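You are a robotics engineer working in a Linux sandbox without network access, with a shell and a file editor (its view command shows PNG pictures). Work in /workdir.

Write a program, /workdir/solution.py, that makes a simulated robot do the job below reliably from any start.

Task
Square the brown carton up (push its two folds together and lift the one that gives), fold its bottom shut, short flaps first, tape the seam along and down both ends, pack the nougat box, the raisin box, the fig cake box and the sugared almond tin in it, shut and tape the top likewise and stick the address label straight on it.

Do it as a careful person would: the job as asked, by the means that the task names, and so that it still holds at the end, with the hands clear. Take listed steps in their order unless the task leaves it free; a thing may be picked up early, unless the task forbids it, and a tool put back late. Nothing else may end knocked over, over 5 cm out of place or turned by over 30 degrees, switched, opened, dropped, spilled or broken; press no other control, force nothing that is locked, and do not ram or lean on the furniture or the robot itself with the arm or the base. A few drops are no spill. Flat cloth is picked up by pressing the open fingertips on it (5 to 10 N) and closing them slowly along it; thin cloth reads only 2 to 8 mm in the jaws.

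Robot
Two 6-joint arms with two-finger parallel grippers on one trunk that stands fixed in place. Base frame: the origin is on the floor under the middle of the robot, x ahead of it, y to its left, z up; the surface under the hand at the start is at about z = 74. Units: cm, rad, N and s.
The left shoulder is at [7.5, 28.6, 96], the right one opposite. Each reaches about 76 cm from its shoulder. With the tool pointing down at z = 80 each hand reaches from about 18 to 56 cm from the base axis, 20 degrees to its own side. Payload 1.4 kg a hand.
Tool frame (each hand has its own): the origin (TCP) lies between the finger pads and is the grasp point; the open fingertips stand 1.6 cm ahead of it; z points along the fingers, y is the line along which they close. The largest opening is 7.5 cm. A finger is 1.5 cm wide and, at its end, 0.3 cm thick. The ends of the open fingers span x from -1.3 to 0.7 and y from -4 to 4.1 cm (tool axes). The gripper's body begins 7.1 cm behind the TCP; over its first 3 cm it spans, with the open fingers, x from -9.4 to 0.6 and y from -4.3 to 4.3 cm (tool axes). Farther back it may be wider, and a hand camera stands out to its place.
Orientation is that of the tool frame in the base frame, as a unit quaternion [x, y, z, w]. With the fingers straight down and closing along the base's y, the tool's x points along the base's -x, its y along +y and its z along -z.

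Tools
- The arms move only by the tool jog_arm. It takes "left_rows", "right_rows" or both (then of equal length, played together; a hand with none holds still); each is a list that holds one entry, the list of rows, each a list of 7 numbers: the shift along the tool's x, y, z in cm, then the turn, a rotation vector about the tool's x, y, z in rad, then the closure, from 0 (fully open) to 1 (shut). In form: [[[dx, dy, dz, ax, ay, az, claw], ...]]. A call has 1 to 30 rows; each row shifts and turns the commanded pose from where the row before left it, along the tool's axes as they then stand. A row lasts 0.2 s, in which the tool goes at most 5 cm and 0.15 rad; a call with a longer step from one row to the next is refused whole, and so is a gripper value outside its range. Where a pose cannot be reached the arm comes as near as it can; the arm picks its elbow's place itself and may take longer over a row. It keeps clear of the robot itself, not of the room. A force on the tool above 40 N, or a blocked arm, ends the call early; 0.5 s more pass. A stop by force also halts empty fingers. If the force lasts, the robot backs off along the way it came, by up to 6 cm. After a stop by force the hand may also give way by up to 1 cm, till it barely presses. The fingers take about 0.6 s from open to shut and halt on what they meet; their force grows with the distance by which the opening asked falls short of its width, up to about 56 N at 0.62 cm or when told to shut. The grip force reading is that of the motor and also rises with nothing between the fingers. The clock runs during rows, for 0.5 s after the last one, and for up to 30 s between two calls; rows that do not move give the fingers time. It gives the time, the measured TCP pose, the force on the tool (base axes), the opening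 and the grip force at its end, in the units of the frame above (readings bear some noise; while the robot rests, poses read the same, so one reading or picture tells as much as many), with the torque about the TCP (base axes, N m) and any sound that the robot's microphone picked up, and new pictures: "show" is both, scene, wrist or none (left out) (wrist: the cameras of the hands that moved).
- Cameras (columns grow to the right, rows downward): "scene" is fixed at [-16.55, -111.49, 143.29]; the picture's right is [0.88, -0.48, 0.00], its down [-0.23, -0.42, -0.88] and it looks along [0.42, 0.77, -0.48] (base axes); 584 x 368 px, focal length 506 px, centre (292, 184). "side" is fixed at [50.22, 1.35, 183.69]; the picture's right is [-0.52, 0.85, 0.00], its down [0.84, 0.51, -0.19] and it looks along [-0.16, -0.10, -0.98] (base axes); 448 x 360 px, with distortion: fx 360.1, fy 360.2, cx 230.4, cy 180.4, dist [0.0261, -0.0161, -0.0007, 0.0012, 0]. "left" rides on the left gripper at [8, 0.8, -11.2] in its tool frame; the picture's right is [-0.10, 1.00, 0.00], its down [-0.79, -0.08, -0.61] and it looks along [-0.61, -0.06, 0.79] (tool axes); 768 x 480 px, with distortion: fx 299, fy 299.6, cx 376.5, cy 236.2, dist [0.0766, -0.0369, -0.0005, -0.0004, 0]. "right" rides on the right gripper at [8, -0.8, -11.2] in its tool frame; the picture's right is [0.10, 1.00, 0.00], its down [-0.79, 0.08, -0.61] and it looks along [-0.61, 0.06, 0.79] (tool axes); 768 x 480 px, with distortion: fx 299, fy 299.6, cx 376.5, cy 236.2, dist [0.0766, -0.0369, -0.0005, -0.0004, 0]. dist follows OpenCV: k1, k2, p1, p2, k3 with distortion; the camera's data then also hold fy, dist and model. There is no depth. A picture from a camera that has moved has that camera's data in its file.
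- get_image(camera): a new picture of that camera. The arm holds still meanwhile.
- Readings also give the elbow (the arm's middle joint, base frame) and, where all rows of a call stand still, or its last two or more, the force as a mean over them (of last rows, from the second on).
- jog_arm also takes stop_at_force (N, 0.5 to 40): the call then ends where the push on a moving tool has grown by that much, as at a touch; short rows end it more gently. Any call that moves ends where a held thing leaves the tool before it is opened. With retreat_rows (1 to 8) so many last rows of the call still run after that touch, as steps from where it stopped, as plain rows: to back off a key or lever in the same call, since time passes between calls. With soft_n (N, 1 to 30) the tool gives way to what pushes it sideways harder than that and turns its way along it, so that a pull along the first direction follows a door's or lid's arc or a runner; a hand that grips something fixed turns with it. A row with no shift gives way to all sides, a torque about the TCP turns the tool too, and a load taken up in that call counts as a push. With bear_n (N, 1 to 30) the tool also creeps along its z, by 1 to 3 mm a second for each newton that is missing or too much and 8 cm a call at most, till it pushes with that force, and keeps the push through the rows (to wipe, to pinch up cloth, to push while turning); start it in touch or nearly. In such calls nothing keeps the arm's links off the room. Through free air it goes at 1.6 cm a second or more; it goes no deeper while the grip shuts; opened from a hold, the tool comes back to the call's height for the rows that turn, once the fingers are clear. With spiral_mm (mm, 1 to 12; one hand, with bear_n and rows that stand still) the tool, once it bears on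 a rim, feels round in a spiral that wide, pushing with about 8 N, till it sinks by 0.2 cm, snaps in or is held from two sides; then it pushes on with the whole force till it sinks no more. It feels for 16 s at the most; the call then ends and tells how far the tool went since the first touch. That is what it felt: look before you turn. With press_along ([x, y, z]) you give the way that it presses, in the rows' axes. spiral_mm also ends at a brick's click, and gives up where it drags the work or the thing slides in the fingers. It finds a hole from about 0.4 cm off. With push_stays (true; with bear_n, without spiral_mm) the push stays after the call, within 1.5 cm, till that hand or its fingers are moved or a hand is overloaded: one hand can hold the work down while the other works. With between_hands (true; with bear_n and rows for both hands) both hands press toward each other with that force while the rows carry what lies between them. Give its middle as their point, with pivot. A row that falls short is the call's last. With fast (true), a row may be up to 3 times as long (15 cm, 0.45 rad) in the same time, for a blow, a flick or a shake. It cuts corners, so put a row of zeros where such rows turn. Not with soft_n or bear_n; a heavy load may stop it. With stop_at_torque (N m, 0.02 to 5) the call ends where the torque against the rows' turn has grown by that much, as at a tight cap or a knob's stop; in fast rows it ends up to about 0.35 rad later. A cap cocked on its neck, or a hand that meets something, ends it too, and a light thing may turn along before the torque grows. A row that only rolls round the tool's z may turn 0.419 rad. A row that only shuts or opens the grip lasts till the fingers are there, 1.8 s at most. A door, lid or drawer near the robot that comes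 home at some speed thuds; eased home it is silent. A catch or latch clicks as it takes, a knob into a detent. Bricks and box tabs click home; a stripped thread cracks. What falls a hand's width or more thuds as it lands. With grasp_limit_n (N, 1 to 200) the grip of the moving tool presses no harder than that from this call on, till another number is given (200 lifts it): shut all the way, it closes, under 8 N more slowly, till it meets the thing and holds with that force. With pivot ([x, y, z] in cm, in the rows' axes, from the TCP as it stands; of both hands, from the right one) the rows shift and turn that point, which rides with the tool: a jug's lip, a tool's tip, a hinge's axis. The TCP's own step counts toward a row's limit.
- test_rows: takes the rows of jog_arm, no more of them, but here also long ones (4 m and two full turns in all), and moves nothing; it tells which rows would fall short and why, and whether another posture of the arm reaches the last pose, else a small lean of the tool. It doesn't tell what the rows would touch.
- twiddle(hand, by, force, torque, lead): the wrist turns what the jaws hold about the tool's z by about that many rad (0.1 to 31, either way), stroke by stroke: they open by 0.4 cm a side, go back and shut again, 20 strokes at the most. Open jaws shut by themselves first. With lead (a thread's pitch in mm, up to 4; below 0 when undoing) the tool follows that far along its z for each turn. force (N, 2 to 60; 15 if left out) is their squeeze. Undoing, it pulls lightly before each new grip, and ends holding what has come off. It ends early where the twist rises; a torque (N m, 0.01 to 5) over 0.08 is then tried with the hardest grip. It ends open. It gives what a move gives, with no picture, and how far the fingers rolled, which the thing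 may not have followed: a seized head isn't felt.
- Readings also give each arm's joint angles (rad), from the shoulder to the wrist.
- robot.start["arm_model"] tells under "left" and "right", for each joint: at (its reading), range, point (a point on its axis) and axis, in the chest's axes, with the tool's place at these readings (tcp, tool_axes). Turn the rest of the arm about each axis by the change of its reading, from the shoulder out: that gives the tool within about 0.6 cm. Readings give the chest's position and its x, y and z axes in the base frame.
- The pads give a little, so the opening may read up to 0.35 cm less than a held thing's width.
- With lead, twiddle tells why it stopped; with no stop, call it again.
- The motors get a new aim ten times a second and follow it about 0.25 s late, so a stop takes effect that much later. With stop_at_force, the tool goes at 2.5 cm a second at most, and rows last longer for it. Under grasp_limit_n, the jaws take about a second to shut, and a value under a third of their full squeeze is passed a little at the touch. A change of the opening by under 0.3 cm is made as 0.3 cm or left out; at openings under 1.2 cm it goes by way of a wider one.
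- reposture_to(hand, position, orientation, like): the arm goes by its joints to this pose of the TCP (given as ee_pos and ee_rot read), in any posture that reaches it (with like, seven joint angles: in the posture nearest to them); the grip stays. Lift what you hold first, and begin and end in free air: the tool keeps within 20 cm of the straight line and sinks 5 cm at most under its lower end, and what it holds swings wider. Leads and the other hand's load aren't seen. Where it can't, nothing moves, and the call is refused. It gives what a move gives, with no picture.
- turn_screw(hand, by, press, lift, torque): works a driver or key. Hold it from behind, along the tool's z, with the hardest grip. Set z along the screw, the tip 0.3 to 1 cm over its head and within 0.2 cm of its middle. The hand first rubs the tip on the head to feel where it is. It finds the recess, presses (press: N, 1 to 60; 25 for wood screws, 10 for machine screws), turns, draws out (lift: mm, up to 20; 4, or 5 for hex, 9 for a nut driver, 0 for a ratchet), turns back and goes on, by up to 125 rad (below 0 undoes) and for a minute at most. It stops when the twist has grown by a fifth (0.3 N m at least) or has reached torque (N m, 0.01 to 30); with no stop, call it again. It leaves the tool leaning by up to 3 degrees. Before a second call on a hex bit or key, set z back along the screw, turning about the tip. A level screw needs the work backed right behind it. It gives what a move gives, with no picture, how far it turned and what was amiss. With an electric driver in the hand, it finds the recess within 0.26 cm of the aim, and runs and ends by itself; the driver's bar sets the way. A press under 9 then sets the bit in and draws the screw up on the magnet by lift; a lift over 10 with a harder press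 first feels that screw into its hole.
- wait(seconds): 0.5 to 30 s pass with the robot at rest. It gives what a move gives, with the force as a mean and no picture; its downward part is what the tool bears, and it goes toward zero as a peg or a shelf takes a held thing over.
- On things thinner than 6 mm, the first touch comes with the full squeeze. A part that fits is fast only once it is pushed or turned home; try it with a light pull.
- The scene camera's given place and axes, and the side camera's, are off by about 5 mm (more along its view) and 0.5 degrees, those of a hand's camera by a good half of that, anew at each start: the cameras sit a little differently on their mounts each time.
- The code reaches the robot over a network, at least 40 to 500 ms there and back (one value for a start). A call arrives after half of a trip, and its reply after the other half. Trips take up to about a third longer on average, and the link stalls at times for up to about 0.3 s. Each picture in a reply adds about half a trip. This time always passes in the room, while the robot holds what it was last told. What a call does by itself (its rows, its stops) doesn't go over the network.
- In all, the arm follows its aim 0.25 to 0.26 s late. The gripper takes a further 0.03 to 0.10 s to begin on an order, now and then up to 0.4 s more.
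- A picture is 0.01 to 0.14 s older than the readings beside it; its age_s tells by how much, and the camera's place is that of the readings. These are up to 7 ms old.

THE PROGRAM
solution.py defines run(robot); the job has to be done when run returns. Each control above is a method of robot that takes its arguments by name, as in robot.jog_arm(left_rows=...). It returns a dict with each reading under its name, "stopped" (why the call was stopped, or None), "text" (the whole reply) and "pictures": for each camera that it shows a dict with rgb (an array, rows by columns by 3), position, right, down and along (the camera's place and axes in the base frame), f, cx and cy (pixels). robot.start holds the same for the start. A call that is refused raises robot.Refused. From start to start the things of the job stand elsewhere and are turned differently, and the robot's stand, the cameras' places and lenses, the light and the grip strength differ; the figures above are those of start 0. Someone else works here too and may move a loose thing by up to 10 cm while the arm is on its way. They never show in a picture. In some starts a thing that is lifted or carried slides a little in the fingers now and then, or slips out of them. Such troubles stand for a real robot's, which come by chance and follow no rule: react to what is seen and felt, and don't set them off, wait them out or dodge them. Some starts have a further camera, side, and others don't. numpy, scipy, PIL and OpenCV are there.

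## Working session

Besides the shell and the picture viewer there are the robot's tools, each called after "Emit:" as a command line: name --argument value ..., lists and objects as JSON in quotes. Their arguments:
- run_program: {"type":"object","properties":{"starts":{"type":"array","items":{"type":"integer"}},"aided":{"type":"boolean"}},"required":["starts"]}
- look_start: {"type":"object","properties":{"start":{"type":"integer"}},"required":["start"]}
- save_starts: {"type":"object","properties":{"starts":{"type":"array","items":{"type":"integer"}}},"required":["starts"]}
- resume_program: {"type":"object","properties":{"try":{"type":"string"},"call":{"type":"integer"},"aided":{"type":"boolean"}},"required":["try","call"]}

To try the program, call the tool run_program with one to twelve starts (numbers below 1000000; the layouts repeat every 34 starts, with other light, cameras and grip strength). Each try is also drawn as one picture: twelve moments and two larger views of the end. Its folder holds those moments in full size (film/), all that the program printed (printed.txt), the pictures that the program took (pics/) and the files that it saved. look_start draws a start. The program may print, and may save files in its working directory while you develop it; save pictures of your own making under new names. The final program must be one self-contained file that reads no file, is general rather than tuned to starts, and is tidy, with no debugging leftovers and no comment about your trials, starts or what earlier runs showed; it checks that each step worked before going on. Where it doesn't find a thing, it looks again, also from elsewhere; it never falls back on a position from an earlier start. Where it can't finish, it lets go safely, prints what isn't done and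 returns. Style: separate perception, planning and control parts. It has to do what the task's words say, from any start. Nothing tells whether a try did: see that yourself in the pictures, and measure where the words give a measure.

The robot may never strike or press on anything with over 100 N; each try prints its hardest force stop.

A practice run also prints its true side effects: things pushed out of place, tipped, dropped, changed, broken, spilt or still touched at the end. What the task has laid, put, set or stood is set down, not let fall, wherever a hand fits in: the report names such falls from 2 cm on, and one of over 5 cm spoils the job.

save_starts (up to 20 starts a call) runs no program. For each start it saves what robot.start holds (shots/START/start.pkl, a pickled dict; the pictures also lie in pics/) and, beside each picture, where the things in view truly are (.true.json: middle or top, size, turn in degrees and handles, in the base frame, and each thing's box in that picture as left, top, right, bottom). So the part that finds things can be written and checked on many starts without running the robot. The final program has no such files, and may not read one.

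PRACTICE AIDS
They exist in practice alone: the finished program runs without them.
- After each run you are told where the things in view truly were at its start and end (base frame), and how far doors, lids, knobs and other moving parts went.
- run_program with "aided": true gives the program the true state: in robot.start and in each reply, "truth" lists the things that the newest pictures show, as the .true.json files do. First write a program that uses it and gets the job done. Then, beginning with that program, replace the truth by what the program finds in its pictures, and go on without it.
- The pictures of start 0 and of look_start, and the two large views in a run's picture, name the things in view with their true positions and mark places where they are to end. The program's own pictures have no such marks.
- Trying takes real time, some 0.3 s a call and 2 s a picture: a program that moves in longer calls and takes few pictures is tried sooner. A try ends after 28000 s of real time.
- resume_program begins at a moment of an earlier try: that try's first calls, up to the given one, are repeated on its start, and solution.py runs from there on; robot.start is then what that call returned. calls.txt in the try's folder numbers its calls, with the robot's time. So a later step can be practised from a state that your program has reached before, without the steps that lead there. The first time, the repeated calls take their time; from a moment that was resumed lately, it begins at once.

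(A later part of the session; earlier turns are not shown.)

```bash
cd /workdir; cat dev/base.py dev/plan.py
```

```text
import math
import re

import cv2
import numpy as np
from scipy import ndimage, optimize
from scipy.spatial.transform import Rotation

X, Y, Z = np.eye(3)
TABLE = 74.0
HANDS = ('left', 'right')


def vec(*a):
    return np.array(a, float)


def unit(v):
    v = np.asarray(v, float)
    return v / np.linalg.norm(v)


def rot(axis, degrees):
    return Rotation.from_rotvec(unit(axis) * math.radians(degrees)).as_matrix()


def rotvec(R):
    return Rotation.from_matrix(R).as_rotvec()


def from_rotvec(v):
    return Rotation.from_rotvec(v).as_matrix()


def wrap(degrees, period=360.0):
    return (degrees + period / 2) % period - period / 2


def heading(v):
    return math.degrees(math.atan2(v[1], v[0]))


def aim(z, x_hint):
    """Orientation with the given z axis and its x axis as near to the hint as can be."""
    z = unit(z)
    x = unit(np.asarray(x_hint, float) - z * (np.asarray(x_hint, float) @ z))
    return np.column_stack([x, np.cross(z, x), z])


def down(yaw=0.0, tilt=0.0, lean=0.0):
    """Tool facing yaw with the fingers down, then swung forward by tilt and to its left by lean."""
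    return rot(Z, yaw) @ rot(Y, -tilt) @ rot(X, lean) @ np.diag([-1.0, 1.0, -1.0])


class Pose:
    """A rigid transform."""

    def __init__(self, p=(0, 0, 0), R=None):
        self.p = np.array(p, float)
        self.R = np.eye(3) if R is None else np.array(R, float)

    def __matmul__(self, other):
        if isinstance(other, Pose):
            return Pose(self.R @ other.p + self.p, self.R @ other.R)
        return np.asarray(other, float) @ self.R.T + self.p

    def inv(self):
        return Pose(-self.R.T @ self.p, self.R.T)

    def shifted(self, d):
        return Pose(self.p + d, self.R)

    def ahead(self, distance):
        return self.shifted(self.R[:, 2] * distance)

    def turned(self, axis, degrees, about=None):
        about = self.p if about is None else np.asarray(about, float)
        R = rot(axis, degrees)
        return Pose(R @ (self.p - about) + about, R @ self.R)

    def toward(self, other, t):
        return Pose(self.p + (other.p - self.p) * t, self.R @ from_rotvec(rotvec(self.R.T @ other.R) * t))

    def gap(self, other):
        """Distance (cm) and angle (rad) to another pose."""
        return np.linalg.norm(other.p - self.p), np.linalg.norm(rotvec(self.R.T @ other.R))


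class Camera:
    """A picture with the pinhole model and pose of the camera that took it."""

    def __init__(self, picture):
        self.rgb = picture.get('rgb')
        u, _, vt = np.linalg.svd(np.column_stack([picture['right'], picture['down'], picture['along']]))
        self.pose = Pose(picture['position'], u @ vt)
        self.f = vec(picture['f'], picture.get('fy', picture['f']))
        self.c = vec(picture['cx'], picture['cy'])
        self.dist = np.array(picture.get('dist', np.zeros(5)), float)

    def rays(self, uv):
        K = np.array([[self.f[0], 0, self.c[0]], [0, self.f[1], self.c[1]], [0, 0, 1]])
        n = cv2.undistortPoints(np.array(uv, float).reshape(-1, 1, 2), K, self.dist).reshape(-1, 2)
        return np.c_[n, np.ones(len(n))] @ self.pose.R.T

    def on_level(self, uv, z):
        r = self.rays(uv)
        return self.pose.p + r * ((z - self.pose.p[2]) / r[:, 2])[:, None]

    def project(self, points, pose=None):
        """Pixels of the points; those behind the camera or far off its axis get -1000."""
        pose = pose or self.pose
        c = (np.asarray(points, float).reshape(-1, 3) - pose.p) @ pose.R
        n = c[:, :2] / np.maximum(c[:, 2:], 1e-6)
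        r2 = (n ** 2).sum(1)
        bad = (c[:, 2] < 1.0) | (r2 > 2.4)
        r2[bad], n[bad] = 0, 0
        k1, k2, p1, p2, k3 = self.dist
        x, y = n.T
        gain = 1 + r2 * (k1 + r2 * (k2 + r2 * k3))
        uv = np.c_[x * gain + 2 * p1 * x * y + p2 * (r2 + 2 * x * x),
                   y * gain + p1 * (r2 + 2 * y * y) + 2 * p2 * x * y] * self.f + self.c
        uv[bad] = -1000
        return uv


# ---- arm kinematics
ARM_BASE = {'left': vec(6, 30, 96), 'right': vec(6, -30, 96)}
UPPER_ARM, FOREARM, FOREARM_BEND = 26.4, math.hypot(24.5, 6.0), math.atan2(6.0, 24.5)
JOINT_LOW = vec(-2.58, -1.53, 0.04, -1.53, -1.53, -2.05)
JOINT_HIGH = vec(2.58, 2.05, 3.05, 1.53, 1.53, 2.05)
TOOL_DOWN = np.diag([-1.0, 1.0, -1.0])


def solve_arm(hand, pose):
    """Joint angles (yaw, three pitches, side swing, roll), their least margin to a limit, and the joints' places."""
    base = ARM_BASE[hand]
    wrist = pose @ vec(-4.4, 0, -16.63)
    yaw = math.atan2(wrist[1] - base[1], wrist[0] - base[0])
    c, s = math.cos(yaw), math.sin(yaw)
    M = np.array([[c, s, 0], [-s, c, 0], [0, 0, 1]]) @ pose.R @ TOOL_DOWN
    pitch, swing, roll = math.atan2(M[0, 2], M[2, 2]), -math.asin(np.clip(M[1, 2], -1, 1)), math.atan2(M[1, 0], M[1, 1])
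    out = vec(c, s, 0)
    shoulder = base + 2 * out
    joint4 = wrist + 7.4 * (out * math.sin(pitch) + Z * math.cos(pitch))
    r, h = (joint4 - shoulder) @ out, joint4[2] - shoulder[2]
    span = math.hypot(r, h)
    cos_bend = (span ** 2 - UPPER_ARM ** 2 - FOREARM ** 2) / (2 * UPPER_ARM * FOREARM)
    bend = math.acos(np.clip(cos_bend, -1, 1))
    lean = math.atan2(r, h) - math.atan2(FOREARM * math.sin(bend), UPPER_ARM + FOREARM * math.cos(bend))
    elbow_angle = bend + FOREARM_BEND
    q = vec(yaw, lean, elbow_angle, (pitch - lean - elbow_angle + 2 * math.pi) % (2 * math.pi) - math.pi, swing, roll)
    margin = min((q - JOINT_LOW).min(), (JOINT_HIGH - q).min(), (UPPER_ARM + FOREARM - 0.3 - span) / 10)
    elbow = shoulder + UPPER_ARM * (out * math.sin(lean) + Z * math.cos(lean))
    return q, margin, np.array([shoulder, elbow, joint4, wrist])


def joint_axes(hand, q):
    """Axes of the six joints, a point on each, and the tool's pose."""
    R = rot(Z, math.degrees(q[0]))
    side, out = R[:, 1], R[:, 0]
    shoulder = ARM_BASE[hand] + 2 * out
    elbow = shoulder + UPPER_ARM * (out * math.sin(q[1]) + Z * math.cos(q[1]))
    a = q[1] + q[2] - FOREARM_BEND
    joint4 = elbow + FOREARM * (out * math.sin(a) + Z * math.cos(a))
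    R = R @ from_rotvec(Y * (q[1] + q[2] + q[3] - math.pi))
    wrist, swing_axis = joint4 - 7.4 * R[:, 2], R[:, 0]
    R = R @ from_rotvec(X * q[4]) @ from_rotvec(Z * q[5])
    tool = Pose(wrist, R @ TOOL_DOWN) @ Pose((4.4, 0, 16.63))
    return (np.array([Z, side, side, side, swing_axis, R[:, 2]]),
            np.array([ARM_BASE[hand], shoulder, elbow, joint4, wrist, wrist]), tool)


def arm_spheres(hand, pose):
    """Centres and radii of spheres that cover the arm from its elbow on."""
    shoulder, elbow, joint4, wrist = solve_arm(hand, pose)[2]
    motor = np.cross(unit(wrist - joint4), unit(np.cross(Z, wrist - shoulder)))
    centres = [*(pose @ np.array([[-0.4, 0, -1], [-3.6, 0, -5.6], [-3.5, 0, -10.5]])), wrist, wrist + 4.8 * motor, joint4,
               0.7 * joint4 + 0.3 * elbow, 0.35 * joint4 + 0.65 * elbow]
    return np.array(centres), vec(1.0, 2.6, 4.6, 4.7, 4.7, 6.0, 3.5, 3.7)


def arms_apart(left, right):
    """The room (cm) between the two arms."""
    (a, r), (b, _) = arm_spheres('left', left), arm_spheres('right', right)
    return (np.linalg.norm(a[:, None] - b, axis=-1) - r[:, None] - r).min()


JOINT_STIFFNESS = vec(80, 80, 80, 10, 10, 10) * 100
TIP = vec(-0.25, 0, 1.6)


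def tip_at(point, R):
    """The pose that has the fingertips at the point."""
    return Pose(np.asarray(point, float) - R @ TIP, R)


class Push:
    """A pose at which the tool is to exert a force (base axes) at a point of its own (tool axes)."""

    def __init__(self, pose, force=(0, 0, 0), point=TIP):
        self.pose, self.force, self.point = pose, np.array(force, float), np.array(point, float)

    def torques(self, hand):
        """The joint torques, lessened where the command would lie so far off that the arm counts as blocked."""
        axes, origins, _ = joint_axes(hand, solve_arm(hand, self.pose)[0])
        levers = np.cross(axes, self.pose @ self.point - origins)
        torques = levers @ self.force
        return torques * min(1.0, 9.8 / max(np.linalg.norm(torques / JOINT_STIFFNESS @ levers), 1e-6))


# ---- room to move
def turns(axis, angles):
    """Rotation matrices about a base axis (0, 1 or 2) for many angles."""
    i, j = (axis + 1) % 3, (axis + 2) % 3
    R = np.zeros((len(angles), 3, 3))
    R[:, axis, axis], R[:, i, i], R[:, j, j] = 1, np.cos(angles), np.cos(angles)
    R[:, j, i], R[:, i, j] = np.sin(angles), -np.sin(angles)
    return R


def hand_balls(gap):
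    """Balls (x, y, z, radius, in tool axes) that cover the gripper and its camera."""
    finger = [(-0.25, 0.15, 1.1, 0.6), (-0.4, 0.3, -0.3, 0.9), (-2, 0.3, -0.6, 0.7), (-0.6, 0.6, -2.6, 1.1), (-3.6, 0.6, -2.6, 1.0),
              (-0.7, 1.0, -5.2, 1.3), (-3.5, 1.0, -5.2, 1.3), (-6, 0.9, -4.7, 1.2), (-8.4, 1.0, -6, 1.2)]
    body = [(x, y, -8.3, 1.7) for x in (-0.9, -4.4, -7.9) for y in (-2.9, 0, 2.9)]
    rest = [(-4.4, 0, -12, 3.1), (0.5, 0, -12.3, 1.2), (4.2, 0, -12.3, 1.2), (8.4, 0, -12, 2.1)]
    fingers = [(x, side * (y + gap / 2), z, r) for x, y, z, r in finger for side in (1, -1)]
    return np.array([(-4.4, 0, -10, 3.0)] + fingers + body + rest, float)


def arm_balls(hand, q, own):
    """Centres (n, m, 3) and radii (m) of balls that cover the arm and what rides on its tool, for n postures."""
    q = np.atleast_2d(q)
    R = turns(2, q[:, 0])
    out = R[:, :, 0]
    way = lambda a: out * np.sin(a)[:, None] + Z * np.cos(a)[:, None]
    shoulder = ARM_BASE[hand] + 2 * out
    elbow = shoulder + UPPER_ARM * way(q[:, 1])
    joint4 = elbow + FOREARM * way(q[:, 1] + q[:, 2] - FOREARM_BEND)
    R = R @ turns(1, q[:, 1:4].sum(1) - math.pi)
    wrist = joint4 - 7.4 * R[:, :, 2]
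    links = [wrist, wrist + 5.6 * R[:, :, 0], joint4, 0.7 * joint4 + 0.3 * elbow, 0.4 * joint4 + 0.6 * elbow, elbow]
    R = R @ turns(0, q[:, 4]) @ turns(2, q[:, 5]) @ TOOL_DOWN
    tool = wrist[:, None] + (own[:, :3] + vec(4.4, 0, 16.63)) @ R.transpose(0, 2, 1)
    return np.concatenate([tool, np.stack(links, 1)], 1), np.r_[own[:, 3], 4.2, 4.2, 5.2, 3.6, 3.8, 5.0]


class Block:
    """A box in the room."""

    def __init__(self, pose, size):
        self.pose, self.half = pose, np.array(size, float) / 2

    def distance(self, points):
        d = abs((points - self.pose.p) @ self.pose.R) - self.half
        return np.linalg.norm(np.maximum(d, 0), axis=-1) + np.minimum(d.max(-1), 0)


TRUNK = Block(Pose((-3, 0, 60)), (36, 82, 54))


class Space:
    """The room that one arm has among the blocks and beside the other arm."""

    def __init__(self, hand, own, blocks, other=None):
        self.hand, self.own, self.blocks, self.other = hand, own, list(blocks), other

    def rooms(self, q):
        """The least distance to each thing (columns), for each posture (rows)."""
        c, r = arm_balls(self.hand, q, self.own)
        post = np.linalg.norm(c - ARM_BASE[self.hand], axis=-1) - 8
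        post[:, -4:] = 99
        trunk = TRUNK.distance(c) - 1.0
        trunk[:, 0] -= 4.4
        d = [c[..., 2] - TABLE, trunk, post] + [block.distance(c) for block in self.blocks]
        if self.other is not None:
            centres, radii = self.other
            d.append((np.linalg.norm(c[:, :, None] - centres, axis=-1) - radii).min(-1) - 2.0)
        return (np.array(d) - r).min(2).T

    def room(self, q):
        return self.rooms(q).min(1)

    def route(self, start, goal, spare=2.0):
        """Postures from start to goal that keep the spare room, or as much as the two ends have; None if there are none."""
        ends = np.array([start, goal])
        spare = np.r_[np.minimum(spare, (3.0, 1.0, 1.0)), np.full(self.rooms(ends).shape[1] - 3, spare)]
        slack = np.minimum(self.rooms(ends) - 0.3, spare)
        weight = vec(40, 40, 30, 22, 18, 12)
        length = lambda a, b: np.linalg.norm((a - b) * weight, axis=-1)

        def advance(a, b):
            """The farthest posture on the line from a to b that can be reached freely."""
            q = np.linspace(a, b, int(length(a, b) / 1.2) + 2)
            need = np.minimum(spare, (slack + 0.2 * length(q[:, None], ends)[..., None]).min(1))
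            hit = np.flatnonzero((self.rooms(q) < need).any(1))
            return q[max(hit[0] - 2, 0)] if len(hit) else b

        free = lambda a, b: advance(a, b) is b
        if free(start, goal):
            return [start, goal]
        random = np.random.default_rng(1)
        trees = [[(start, None)], [(goal, None)]]
        nearest = lambda tree, q: tree[int(np.argmin(length(np.array([node[0] for node in tree]), q)))]
        for i in range(1200):
            a, b = trees if i % 2 else trees[::-1]
            q = a[random.integers(len(a))][0] + random.normal(size=6) / weight * random.choice([2, 5, 12])
            q = np.clip(q, JOINT_LOW + vec(1, 1, 5, 1, 1, 1) * 0.1, JOINT_HIGH - 0.1)
            near = nearest(a, q)
            q = advance(near[0], q)
            if length(q, near[0]) < 1:
                continue
            a.append((q, near))
            near = nearest(b, q)
            met = advance(near[0], q)
            if met is q:
                path = self.to_root(a[-1])[::-1] + self.to_root(near)
                return self.shorten(path if i % 2 else path[::-1], free, random)
            if length(met, near[0]) > 2:
                b.append((met, near))
        return None

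    @staticmethod
    def to_root(node):
        return [node[0]] + (Space.to_root(node[1]) if node[1] else [])

    @staticmethod
    def shorten(path, free, random):
        for _ in range(60):
            i, j = np.sort(random.uniform(0, len(path) - 1, 2))
            a, b = (path[int(t)] + (path[int(t) + 1] - path[int(t)]) * (t % 1) for t in (i, j))
            if int(j) > int(i) and free(a, b):
                path = path[:int(i) + 1] + [a, b] + path[int(j) + 1:]
        return path


def rows_along(space, path):
    """Tool poses, a row apart, along a path of postures; slower where there is little room and at the ends."""
    hand = space.hand
    q = np.concatenate([np.linspace(a, b, 24, endpoint=False) for a, b in zip(path, path[1:])] + [path[-1:]])
    poses = [joint_axes(hand, v)[2] for v in q]
    gaps = np.array([a.gap(b) for a, b in zip(poses, poses[1:])])
    pace = np.clip(np.delete(space.rooms(q[1:]), (1, 2), 1).min(1) / 6, 0.35, 1)
    cost = np.r_[0, np.cumsum(np.max([gaps[:, 0] / 4, gaps[:, 1] / 0.135, abs(np.diff(q, axis=0)).max(1) / 0.16], 0) / pace + 1e-9)]
    n = math.ceil(cost[-1]) + 1
    steps = np.r_[0.5, np.ones(max(n - 2, 0)), 0.5]
    at = np.cumsum(steps) / steps.sum() * cost[-1]
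    return [joint_axes(hand, vec(*(np.interp(t, cost, q[:, k]) for k in range(6))))[2] for t in at]


# ---- the carton's shape
LENGTH, WIDTH, HEIGHT, FLAP, BOARD = 22.0, 15.0, 9.6, 7.5, 0.35


def carton_blocks(pose, upper=(0, 0), lower=(0, 0)):
    """Walls and flaps of the carton about its middle (x along it); flaps as (short, long) angles, folded inward."""
    blocks = []
    for yaw in (0, 90, 180, 270):
        long = yaw % 180 > 0
        span, off = (LENGTH, WIDTH / 2) if long else (WIDTH, LENGTH / 2)
        wall = pose @ Pose(R=rot(Z, yaw)) @ Pose(X * off)
        blocks.append(Block(wall, (BOARD, span, HEIGHT)))
        for side, angles in ((1, upper), (-1, lower)):
            hinge = Pose(Z * side * (HEIGHT / 2 - (0 if long else 0.4)), rot(Y, -side * angles[long]))
            blocks.append(Block(wall @ hinge @ Pose(Z * side * FLAP / 2), (BOARD, span - 0.5, FLAP)))
    return blocks
```

```bash
cd /workdir; cat dev/rig.py dev/debug.py dev/exp.py
```

```text
class Arm:
    """One arm's wanted state, and the command that brings its soft, rubbing joints there."""

    def __init__(self, hand, pose, claw):
        self.hand, self.claw = hand, claw
        self.goal = self.cmd = self.at = pose
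        self.torque, self.drift, self.trim = np.zeros(6), np.zeros(6), np.zeros(3)

    def plan(self, states):
        """Adds to each (pose, torque, claw) the command and the way in which each joint last moved."""
        last, drift, out = solve_arm(self.hand, self.goal)[0], self.drift, []
        place, trim = self.goal.p, self.trim
        for pose, torque, claw in states:
            q = solve_arm(self.hand, pose)[0]
            drift, last = np.clip(drift + (q - last) / 0.004, -1, 1), q
            reach = np.linalg.norm((pose.p - ARM_BASE[self.hand])[:2])
            friction = vec(0.004, 0.006 + 0.0002 * reach, 0.009, 0.007, 0.008, 0.006)
            offset = friction * drift + torque / JOINT_STIFFNESS
            place, trim = pose.p, trim * math.exp(-np.linalg.norm(pose.p - place) / 15)
            command = joint_axes(self.hand, q + offset)[2] @ joint_axes(self.hand, q)[2].inv() @ pose
            out.append((pose, torque, claw, command.shifted(trim), drift, trim))
        return out

    def forget(self):
        """The robot has set its command to where the tool is."""
        self.goal = self.cmd = self.at
        self.torque, self.drift, self.trim = np.zeros(6), np.zeros(6), np.zeros(3)


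class Rig:
    """Both arms and the cameras: turns waypoints into rows and keeps the newest readings."""

    def __init__(self, robot):
        self.robot = robot
        self.cameras, self.arms, self.short = {}, {}, []
        self.take(robot.start)
        self.arms = {h: Arm(h, self.at[h], float(np.clip(1 - self.gap[h] / 7.5, 0, 1))) for h in HANDS}

    def take(self, reply):
        self.reply = reply
        if 'left_ee_pos' in reply:
            self.at = {h: Pose(reply[h + '_ee_pos'], Rotation.from_quat(reply[h + '_ee_rot']).as_matrix()) for h in HANDS}
            self.force = {h: np.array(reply[h + '_contact_force'], float) for h in HANDS}
            self.gap = {h: reply[h + '_finger_gap'] for h in HANDS}
            for h, arm in self.arms.items():
                arm.at = self.at[h]
        for name, picture in (reply.get('pictures') or {}).items():
            self.cameras[name] = Camera(picture)
        return reply

    def call(self, name, **args):
        return self.take(getattr(self.robot, name)(**args))

    def look(self, name):
        self.call('get_image', camera=name)
        return self.cameras[name]

    def goal(self, hand):
        return self.arms[hand].goal

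    def move(self, left=None, right=None, speed=12.0, spin=0.5, show='none', rest=0, **options):
        """Follow waypoints (a Pose or Push, a claw value, or a pair of both); True if the whole way was gone."""
        ways = {h: w if isinstance(w, list) else [w] for h, w in zip(HANDS, (left, right)) if w is not None}
        track = {h: [(self.arms[h].goal, self.arms[h].torque, self.arms[h].claw)] for h in ways}
        for i in range(max(len(w) for w in ways.values())):
            ends, n = {}, 1
            for h, way in ways.items():
                first = pose, torque, claw = track[h][-1]
                for part in (way[i] if isinstance(way[i], tuple) else (way[i],)) if i < len(way) else ():
                    if isinstance(part, (Pose, Push)):
                        pose, torque = (part, np.zeros(6)) if isinstance(part, Pose) else (part.pose, part.torques(h))
                    else:
                        claw = float(part)
                distance, angle = first[0].gap(pose)
                strain = abs((torque - first[1]) / JOINT_STIFFNESS).max()
                n = max(n, *(math.ceil(v - 1e-6) for v in (5 * distance / speed, 5 * angle / spin, strain / 0.02)))
                ends[h] = first, (pose, torque, claw)
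            for h, (a, b) in ends.items():
                track[h] += [(a[0].toward(b[0], k / n), a[1] + (b[1] - a[1]) * k / n, b[2]) for k in range(1, n + 1)]
        plans = {h: self.arms[h].plan(t[1:] + t[-1:] * rest) for h, t in track.items()}
        self.split_long_rows(plans)
        count = len(next(iter(plans.values())))
        size = math.ceil(count / math.ceil(count / 30))
        return all(self.play({h: p[i:i + size] for h, p in plans.items()}, show if i + size >= count else 'none', options)
                   for i in range(0, count, size))

    def split_long_rows(self, plans):
        i = 0
        while i < len(next(iter(plans.values()))):
            before = {h: p[i - 1][3] if i else self.arms[h].cmd for h, p in plans.items()}
            if any(d > 4.9 or a > 0.148 for d, a in (before[h].gap(p[i][3]) for h, p in plans.items())):
                for h, p in plans.items():
                    p.insert(i, (*p[i][:3], before[h].toward(p[i][3], 0.5), *p[i][4:]))
            else:
                i += 1

    def play(self, plans, show, options):
        rows = {}
        for h, plan in plans.items():
            commands = [self.arms[h].cmd] + [s[3] for s in plan]
            steps = [a.inv() @ b for a, b in zip(commands, commands[1:])]
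            rows[h + '_rows'] = [[[*map(float, d.p), *map(float, rotvec(d.R)), s[2]] for d, s in zip(steps, plan)]]
        reply = self.call('jog_arm', show=show, **rows, **options)
        stopped = reply['stopped'] or ''
        self.short = [h for h in plans if h + ' hand out of reach' in reply['text']]
        for h, plan in plans.items():
            arm = self.arms[h]
            arm.goal, arm.torque, arm.claw, arm.cmd, arm.drift, arm.trim = plan[-1]
        for h in HANDS if stopped else self.short:
            self.arms[h].forget()
        return not stopped and not self.short

    def error(self, hand):
        """How far the fingertips are from where they should be."""
        return self.goal(hand) @ TIP - self.at[hand] @ TIP

    def settle(self, *hands, show='none', within=0.15, tries=2):
        """In free air: trim the commands till the tools stand at their goals."""
        for _ in range(tries):
            off = [h for h in hands if np.linalg.norm(self.error(h)) > within]
            if not off:
                break
            for h in off:
                self.arms[h].trim = self.arms[h].trim + self.error(h)
            self.move(show=show, rest=1, **{h: () for h in off})

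    def track(self, within=0.5, tries=3, speed=6.0, show='none', **goals):
        """In contact: go to the goals, and lean the commands on till the tools have come there; True if they have."""
        for _ in range(tries):
            if not self.move(**goals, speed=speed, rest=1, show=show):
                return False
            errors = {h: self.error(h) for h in goals}
            for h, error in errors.items():
                self.arms[h].trim = self.arms[h].trim + 0.8 * error
            if max(map(np.linalg.norm, errors.values())) < within:
                return True
        return False

    def feel(self, hand, way, reach, step=0.4, lag=0.6, force=5.0):
        """Creep along a straight line till something holds the tool back; gives the pose on that line, or None."""
        way, start, before = unit(way), self.goal(hand), self.force[hand]
        for i in range(1, math.ceil(reach / step) + 1):
            error = self.error(hand)
            if error @ way < 0.6 * lag:
                self.arms[hand].trim = self.arms[hand].trim + 0.7 * (error - way * (error @ way))
            went = self.move(**{hand: start.shifted(way * step * i)}, speed=2.5, rest=1)
            behind = self.error(hand) @ way
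            if not went:
                return None if self.short else self.at[hand]
            if behind > lag or (before - self.force[hand]) @ way > force:
                return self.goal(hand).shifted(-way * behind)
        return None

    def skim(self, hand, way, reach, hover=0.3, step=0.3):
        """Touch the table, then creep along just over it till an edge holds the fingertips back; gives that pose or None."""
        arm, way = self.arms[hand], unit(way)
        self.settle(hand)
        idle = self.force[hand]
        floor = self.feel(hand, -Z, 2.5, step=0.25, force=3.5)
        if floor is None:
            return None
        start, gone = floor.shifted(Z * hover), 0.0
        self.move(**{hand: [start.shifted(Z * 0.8), start.shifted(Z * 0.15)]}, speed=4, rest=1)
        for _ in range(math.ceil(reach / step) + 6):
            load, error = self.force[hand] - idle, start.shifted(way * gone) @ TIP - self.at[hand] @ TIP
            if load[2] > 4 and error[2] > 0.12:
                arm.trim = arm.trim + Z * 0.3
            elif gone > 0.5 and (error @ way > 0.7 or -load @ way > 3.5):
                return start.shifted(way * (gone - error @ way))
            else:
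                arm.trim = arm.trim + Z * 0.7 * (error[2] if gone else error[2] + 0.1)
                gone += step
            if gone > reach or not self.move(**{hand: start.shifted(way * gone)}, speed=2.5, rest=1):
                break
        return None



import json, pickle, time, base64, zlib
np.set_printoptions(precision=2, suppress=True, linewidth=200)
LOG = []
TRUTH = {}
_take = Rig.take
_call = Rig.call
CALLS = [0]; STRICT = [True]
def _dtake(self, reply):
    for t in reply.get('truth') or []:
        TRUTH[t['name'].replace('brown carton ', '').replace('brown carton', 'front wall')] = dict(t, t=reply.get('time'), call=CALLS[0])
    return _take(self, reply)
def _dcall(self, name, **args):
    CALLS[0] += 1
    r = _call(self, name, **args)
    LOG.append(dict({k: v for k, v in r.items() if k != 'pictures'}, call=CALLS[0], name=name, args=args, cams={c: {k: v for k, v in p.items() if k != 'rgb'} for c, p in (r.get('pictures') or {}).items()}))
    for k, v in r.items():
        if 'out of reach' in k: print('!! #%d' % CALLS[0], k[:5], str(v)[:110])
    if r.get('stopped'): print('!! #%d' % CALLS[0], r['stopped'][:130])
    bad = [float(m) for m in re.findall(r'short by ([\d.]+) cm', r.get('text', ''))]
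    if STRICT[0] and name == 'jog_arm' and (r.get('stopped') or bad):
        STRICT[0] = False; _dcall(self, 'get_image', camera='scene'); kn(self, 'abort'); raise SystemExit
    for c, p in (r.get('pictures') or {}).items():
        cv2.imwrite('c%03d_%s.png' % (CALLS[0], c), p['rgb'][:, :, ::-1])
        json.dump({k: np.asarray(v).tolist() for k, v in p.items() if k != 'rgb'}, open('c%03d_%s.json' % (CALLS[0], c), 'w'))
    return r
Rig.take = _dtake
Rig.call = _dcall
def ang(n):
    t = TRUTH.get(n)
    return '  ? ' if t is None else ('%4.0f' % t['now'] + ('' if t['call'] == CALLS[0] else '~'))
def note(rig, s='', hands=HANDS):
    f = TRUTH.get('front wall', {}) if TRUTH.get('front wall', {}).get('call') == CALLS[0] else {}
    hs = ' '.join('%s%s e%s F%s' % (h[0], rig.at[h].p.round(1), (rig.at[h].p - rig.goal(h).p).round(1), rig.force[h].round(0)) for h in hands)
    print('#%d %s W%s B%s T%s %s | %s %s' % (CALLS[0], s, ang('left wall'), ''.join(ang(a + ' bottom flap') for a in ('left', 'right', 'front', 'back')),
        ''.join(ang(a + ' top flap') for a in ('left', 'right', 'front', 'back')), ('C%s y%s t%s' % (f.get('centre'), f.get('yaw'), f.get('tilt')) if f else 'L%s' % TRUTH.get('left wall', {}).get('centre')), hs, ''))
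def dump():
    pickle.dump(LOG, open('log.pkl', 'wb'))
STATES = {}
def _flat(v):
    if isinstance(v, Pose): return ('POSE', v.p, v.R)
    if isinstance(v, dict): return {k: _flat(x) for k, x in v.items()}
    if isinstance(v, list): return [_flat(x) for x in v]
    return v
def _unflat(v):
    if isinstance(v, tuple) and len(v) == 3 and isinstance(v[0], str) and v[0] == 'POSE': return Pose(v[1], v[2])
    if isinstance(v, dict): return {k: _unflat(x) for k, x in v.items()}
    if isinstance(v, list): return [_unflat(x) for x in v]
    return v
def mark(rig, name, **extra):
    STATES[name] = dict(call=CALLS[0], arms={h: _flat(vars(rig.arms[h])) for h in HANDS}, truth=dict(TRUTH), **_flat(extra))
    pickle.dump(STATES, open('states.pkl', 'wb'))
    print('== mark', name, 'call', CALLS[0])
def restore(rig):
    if not RESUME: return None
    s = pickle.loads(zlib.decompress(base64.b64decode(RESUME)))
    s = _unflat(s)
    for h in HANDS: vars(rig.arms[h]).update(s['arms'][h])
    CALLS[0] = s['call']
    for k, v in s['truth'].items(): TRUTH.setdefault(k, v)
    return s
def run(robot):
    rig = Rig(robot)
    try:
        experiment(rig, restore(rig))
    except SystemExit:
        pass
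    except Exception:
        import traceback; traceback.print_exc()
    dump()
def at_point(point, R, own):
    return Pose(np.asarray(point, float) - R @ own, R)
def cs(a): return math.cos(math.radians(a)), math.sin(math.radians(a))
def grip(gam, u=-19.5, flip=0):
    z = vec(math.sin(math.radians(gam)), 0, -math.cos(math.radians(gam)))
    return Pose((u, 4.4, -0.6), aim(z, vec(1, 0, 1) * (1 if flip else -1)))
def gun(p, psi, phi):
    s = vec(*cs(psi), 0); c, sn = cs(phi); u = -s * sn - Z * c; w = np.cross(Z, s)
    return Pose(p, np.column_stack([u, np.cross(w, u), w]))
def eye_pose(eye, target, off=12, hint=None):
    """tool pose with the camera at eye and the target `off` degrees from tool z"""
    d = unit(np.asarray(target, float) - eye)
    R = aim(d, -Z if hint is None else hint) @ rot(Y, off)
    return Pose(np.asarray(eye, float) - R @ vec(8, 0, -11.2), R)
def true_parts(fresh=True):
    T = {k: v for k, v in TRUTH.items() if not fresh or v['call'] == CALLS[0]}
    th = next((T[k]['now'] for k in ('left wall', 'right wall') if k in T), TRUTH['left wall']['now'])
    d = vec(-cs(th)[0], cs(th)[1], 0); n = vec(cs(th)[1], cs(th)[0], 0)
    mid = {'front': (vec(0, -7.5, 0), -Y), 'back': (vec(0, -7.5, 0) + 15 * d, Y), 'left': (vec(11, -7.5, 0) + 7.5 * d, n), 'right': (vec(-11, -7.5, 0) + 7.5 * d, -n)}
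    a, b = [], []
    for w, (c, out) in mid.items():
        if w + ' wall' in T: a.append(c); b.append(T[w + ' wall']['centre'])
        for end, sg in (('bottom', -1), ('top', 1)):
            t = T.get('%s %s flap' % (w, end))
            if t:
                co, si = cs(t['now'])
                a.append(c + Z * sg * ((4.8 if w in ('front', 'back') else 4.4) + 3.75 * co) - out * 3.75 * si); b.append(t['centre'])
    return np.array(a), np.array(b, float), th
def true_carton():
    """Frame K of the front wall and the wall angle."""
    a, b, th = true_parts()
    if len(a) < 4: a, b, th = true_parts(False)
    R = Rotation.align_vectors(b - b.mean(0), a - a.mean(0))[0].as_matrix()
    return Pose(b.mean(0) - R @ a.mean(0), R), th
def true_flat():
    """Frame F (on the table under fold B, at the bottom hinge)."""
    K, th = true_carton()
    p = K @ vec(-11, -7.5, -4.8)
    return Pose((p[0], p[1], TABLE), rot(Z, heading(K.R[:, 2])))
def kn(rig, s='', hands=HANDS):
    K, th = true_carton()
    hs = ' '.join('%s%s e%s F%s' % (h[0], rig.at[h].p.round(1), (rig.at[h].p - rig.goal(h).p).round(1), rig.force[h].round(0)) for h in hands)
    c = K @ vec(-7.5 * cs(th)[0], -7.5 + 7.5 * cs(th)[1], 0)
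    print(re.sub(r'(?<=\d)\.(?=[ \]])', '', re.sub(r'\[ +', '[', re.sub(' +', ' ', '#%d %s W%.0f B%s T%s c%s x%s z%s | %s' % (CALLS[0], s, th, ''.join(' ' + ang(a + ' bottom flap') for a in ('left', 'right', 'front', 'back')),
        ''.join(' ' + ang(a + ' top flap') for a in ('left', 'right', 'front', 'back')), c.round(1), K.R[:, 0].round(2), K.R[:, 2].round(2), hs)))))
def experiment(rig, s):
    stage = s['stage'] if s else 0
    if stage < 1:
        square(rig); mark(rig, 'square', stage=1)
        T = lambda x, z: tip_at((x, -3.9, z), rot(Y, -25) @ down(-90))
        rig.move(left=rig.goal('left').ahead(-1), speed=6)
        rig.move(left=[T(36, 78), T(36, 75)], speed=6, rest=1)
        rig.move(left=[Push(T(36, 74.4), (0, 0, -3)), Push(T(40.5, 74.4), (1.2, 0, -3))], speed=3, rest=1)
        rig.move(left=[T(40.3, 76), T(33, 82), T(30, 90)], speed=6, show='scene'); kn(rig, 'pushed', [])
    if stage < 2:
        T0 = true_box()
        H = Pose((50.5, -4, 81.9)) if DRY else Pose(T0.p, rot(Z, heading(T0.R[:, 2])))
        upend(rig, H, (*A.p[:2], -26)); mark(rig, 'up', stage=2)
    if stage < 2.2:
        travel(rig, 'right', PARK['right'], [open_hull(across(*A.p[:2], -26), 17.15)])
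        crease(rig, -1, 17.15); crease(rig, 1, 17.15); mark(rig, 'creased', stage=2.2)
    S = across(*A.p[:2], -26)
    if stage < 2.5:
        fold(rig, S, 11.17, 16.75, 18, (38, 55, 75, 98, 122))
    if stage < 3:
        rig.call('wait', seconds=2)
        unfold(rig, folder(S, 11.17, 16.75))
        first(rig, 17.15)
    if stage < 4:
        second(rig, 17.15)
    if stage < 5:
        S = stand(*B.p[:2], 5)
        fold(rig, S, 7.67, 17.15, 28, (45, 60, 75, 90)); rig.call('wait', seconds=3)
        hands = folder(S, 7.67, 17.15)
        both(rig, [hands(70), hands(45, 0, 0, 1), hands(30, 0, 3, 2)], speed=8, show='scene'); kn(rig, 'free', []); mark(rig, 'longs', stage=5)
    if stage < 6:
        take_gun(rig, [lid(across(*B.p[:2], -85), 17.15)]); mark(rig, 'gun', stage=6)
    if stage < 7:
        hold_shut(rig, 17.15); mark(rig, 'held', stage=7)
```

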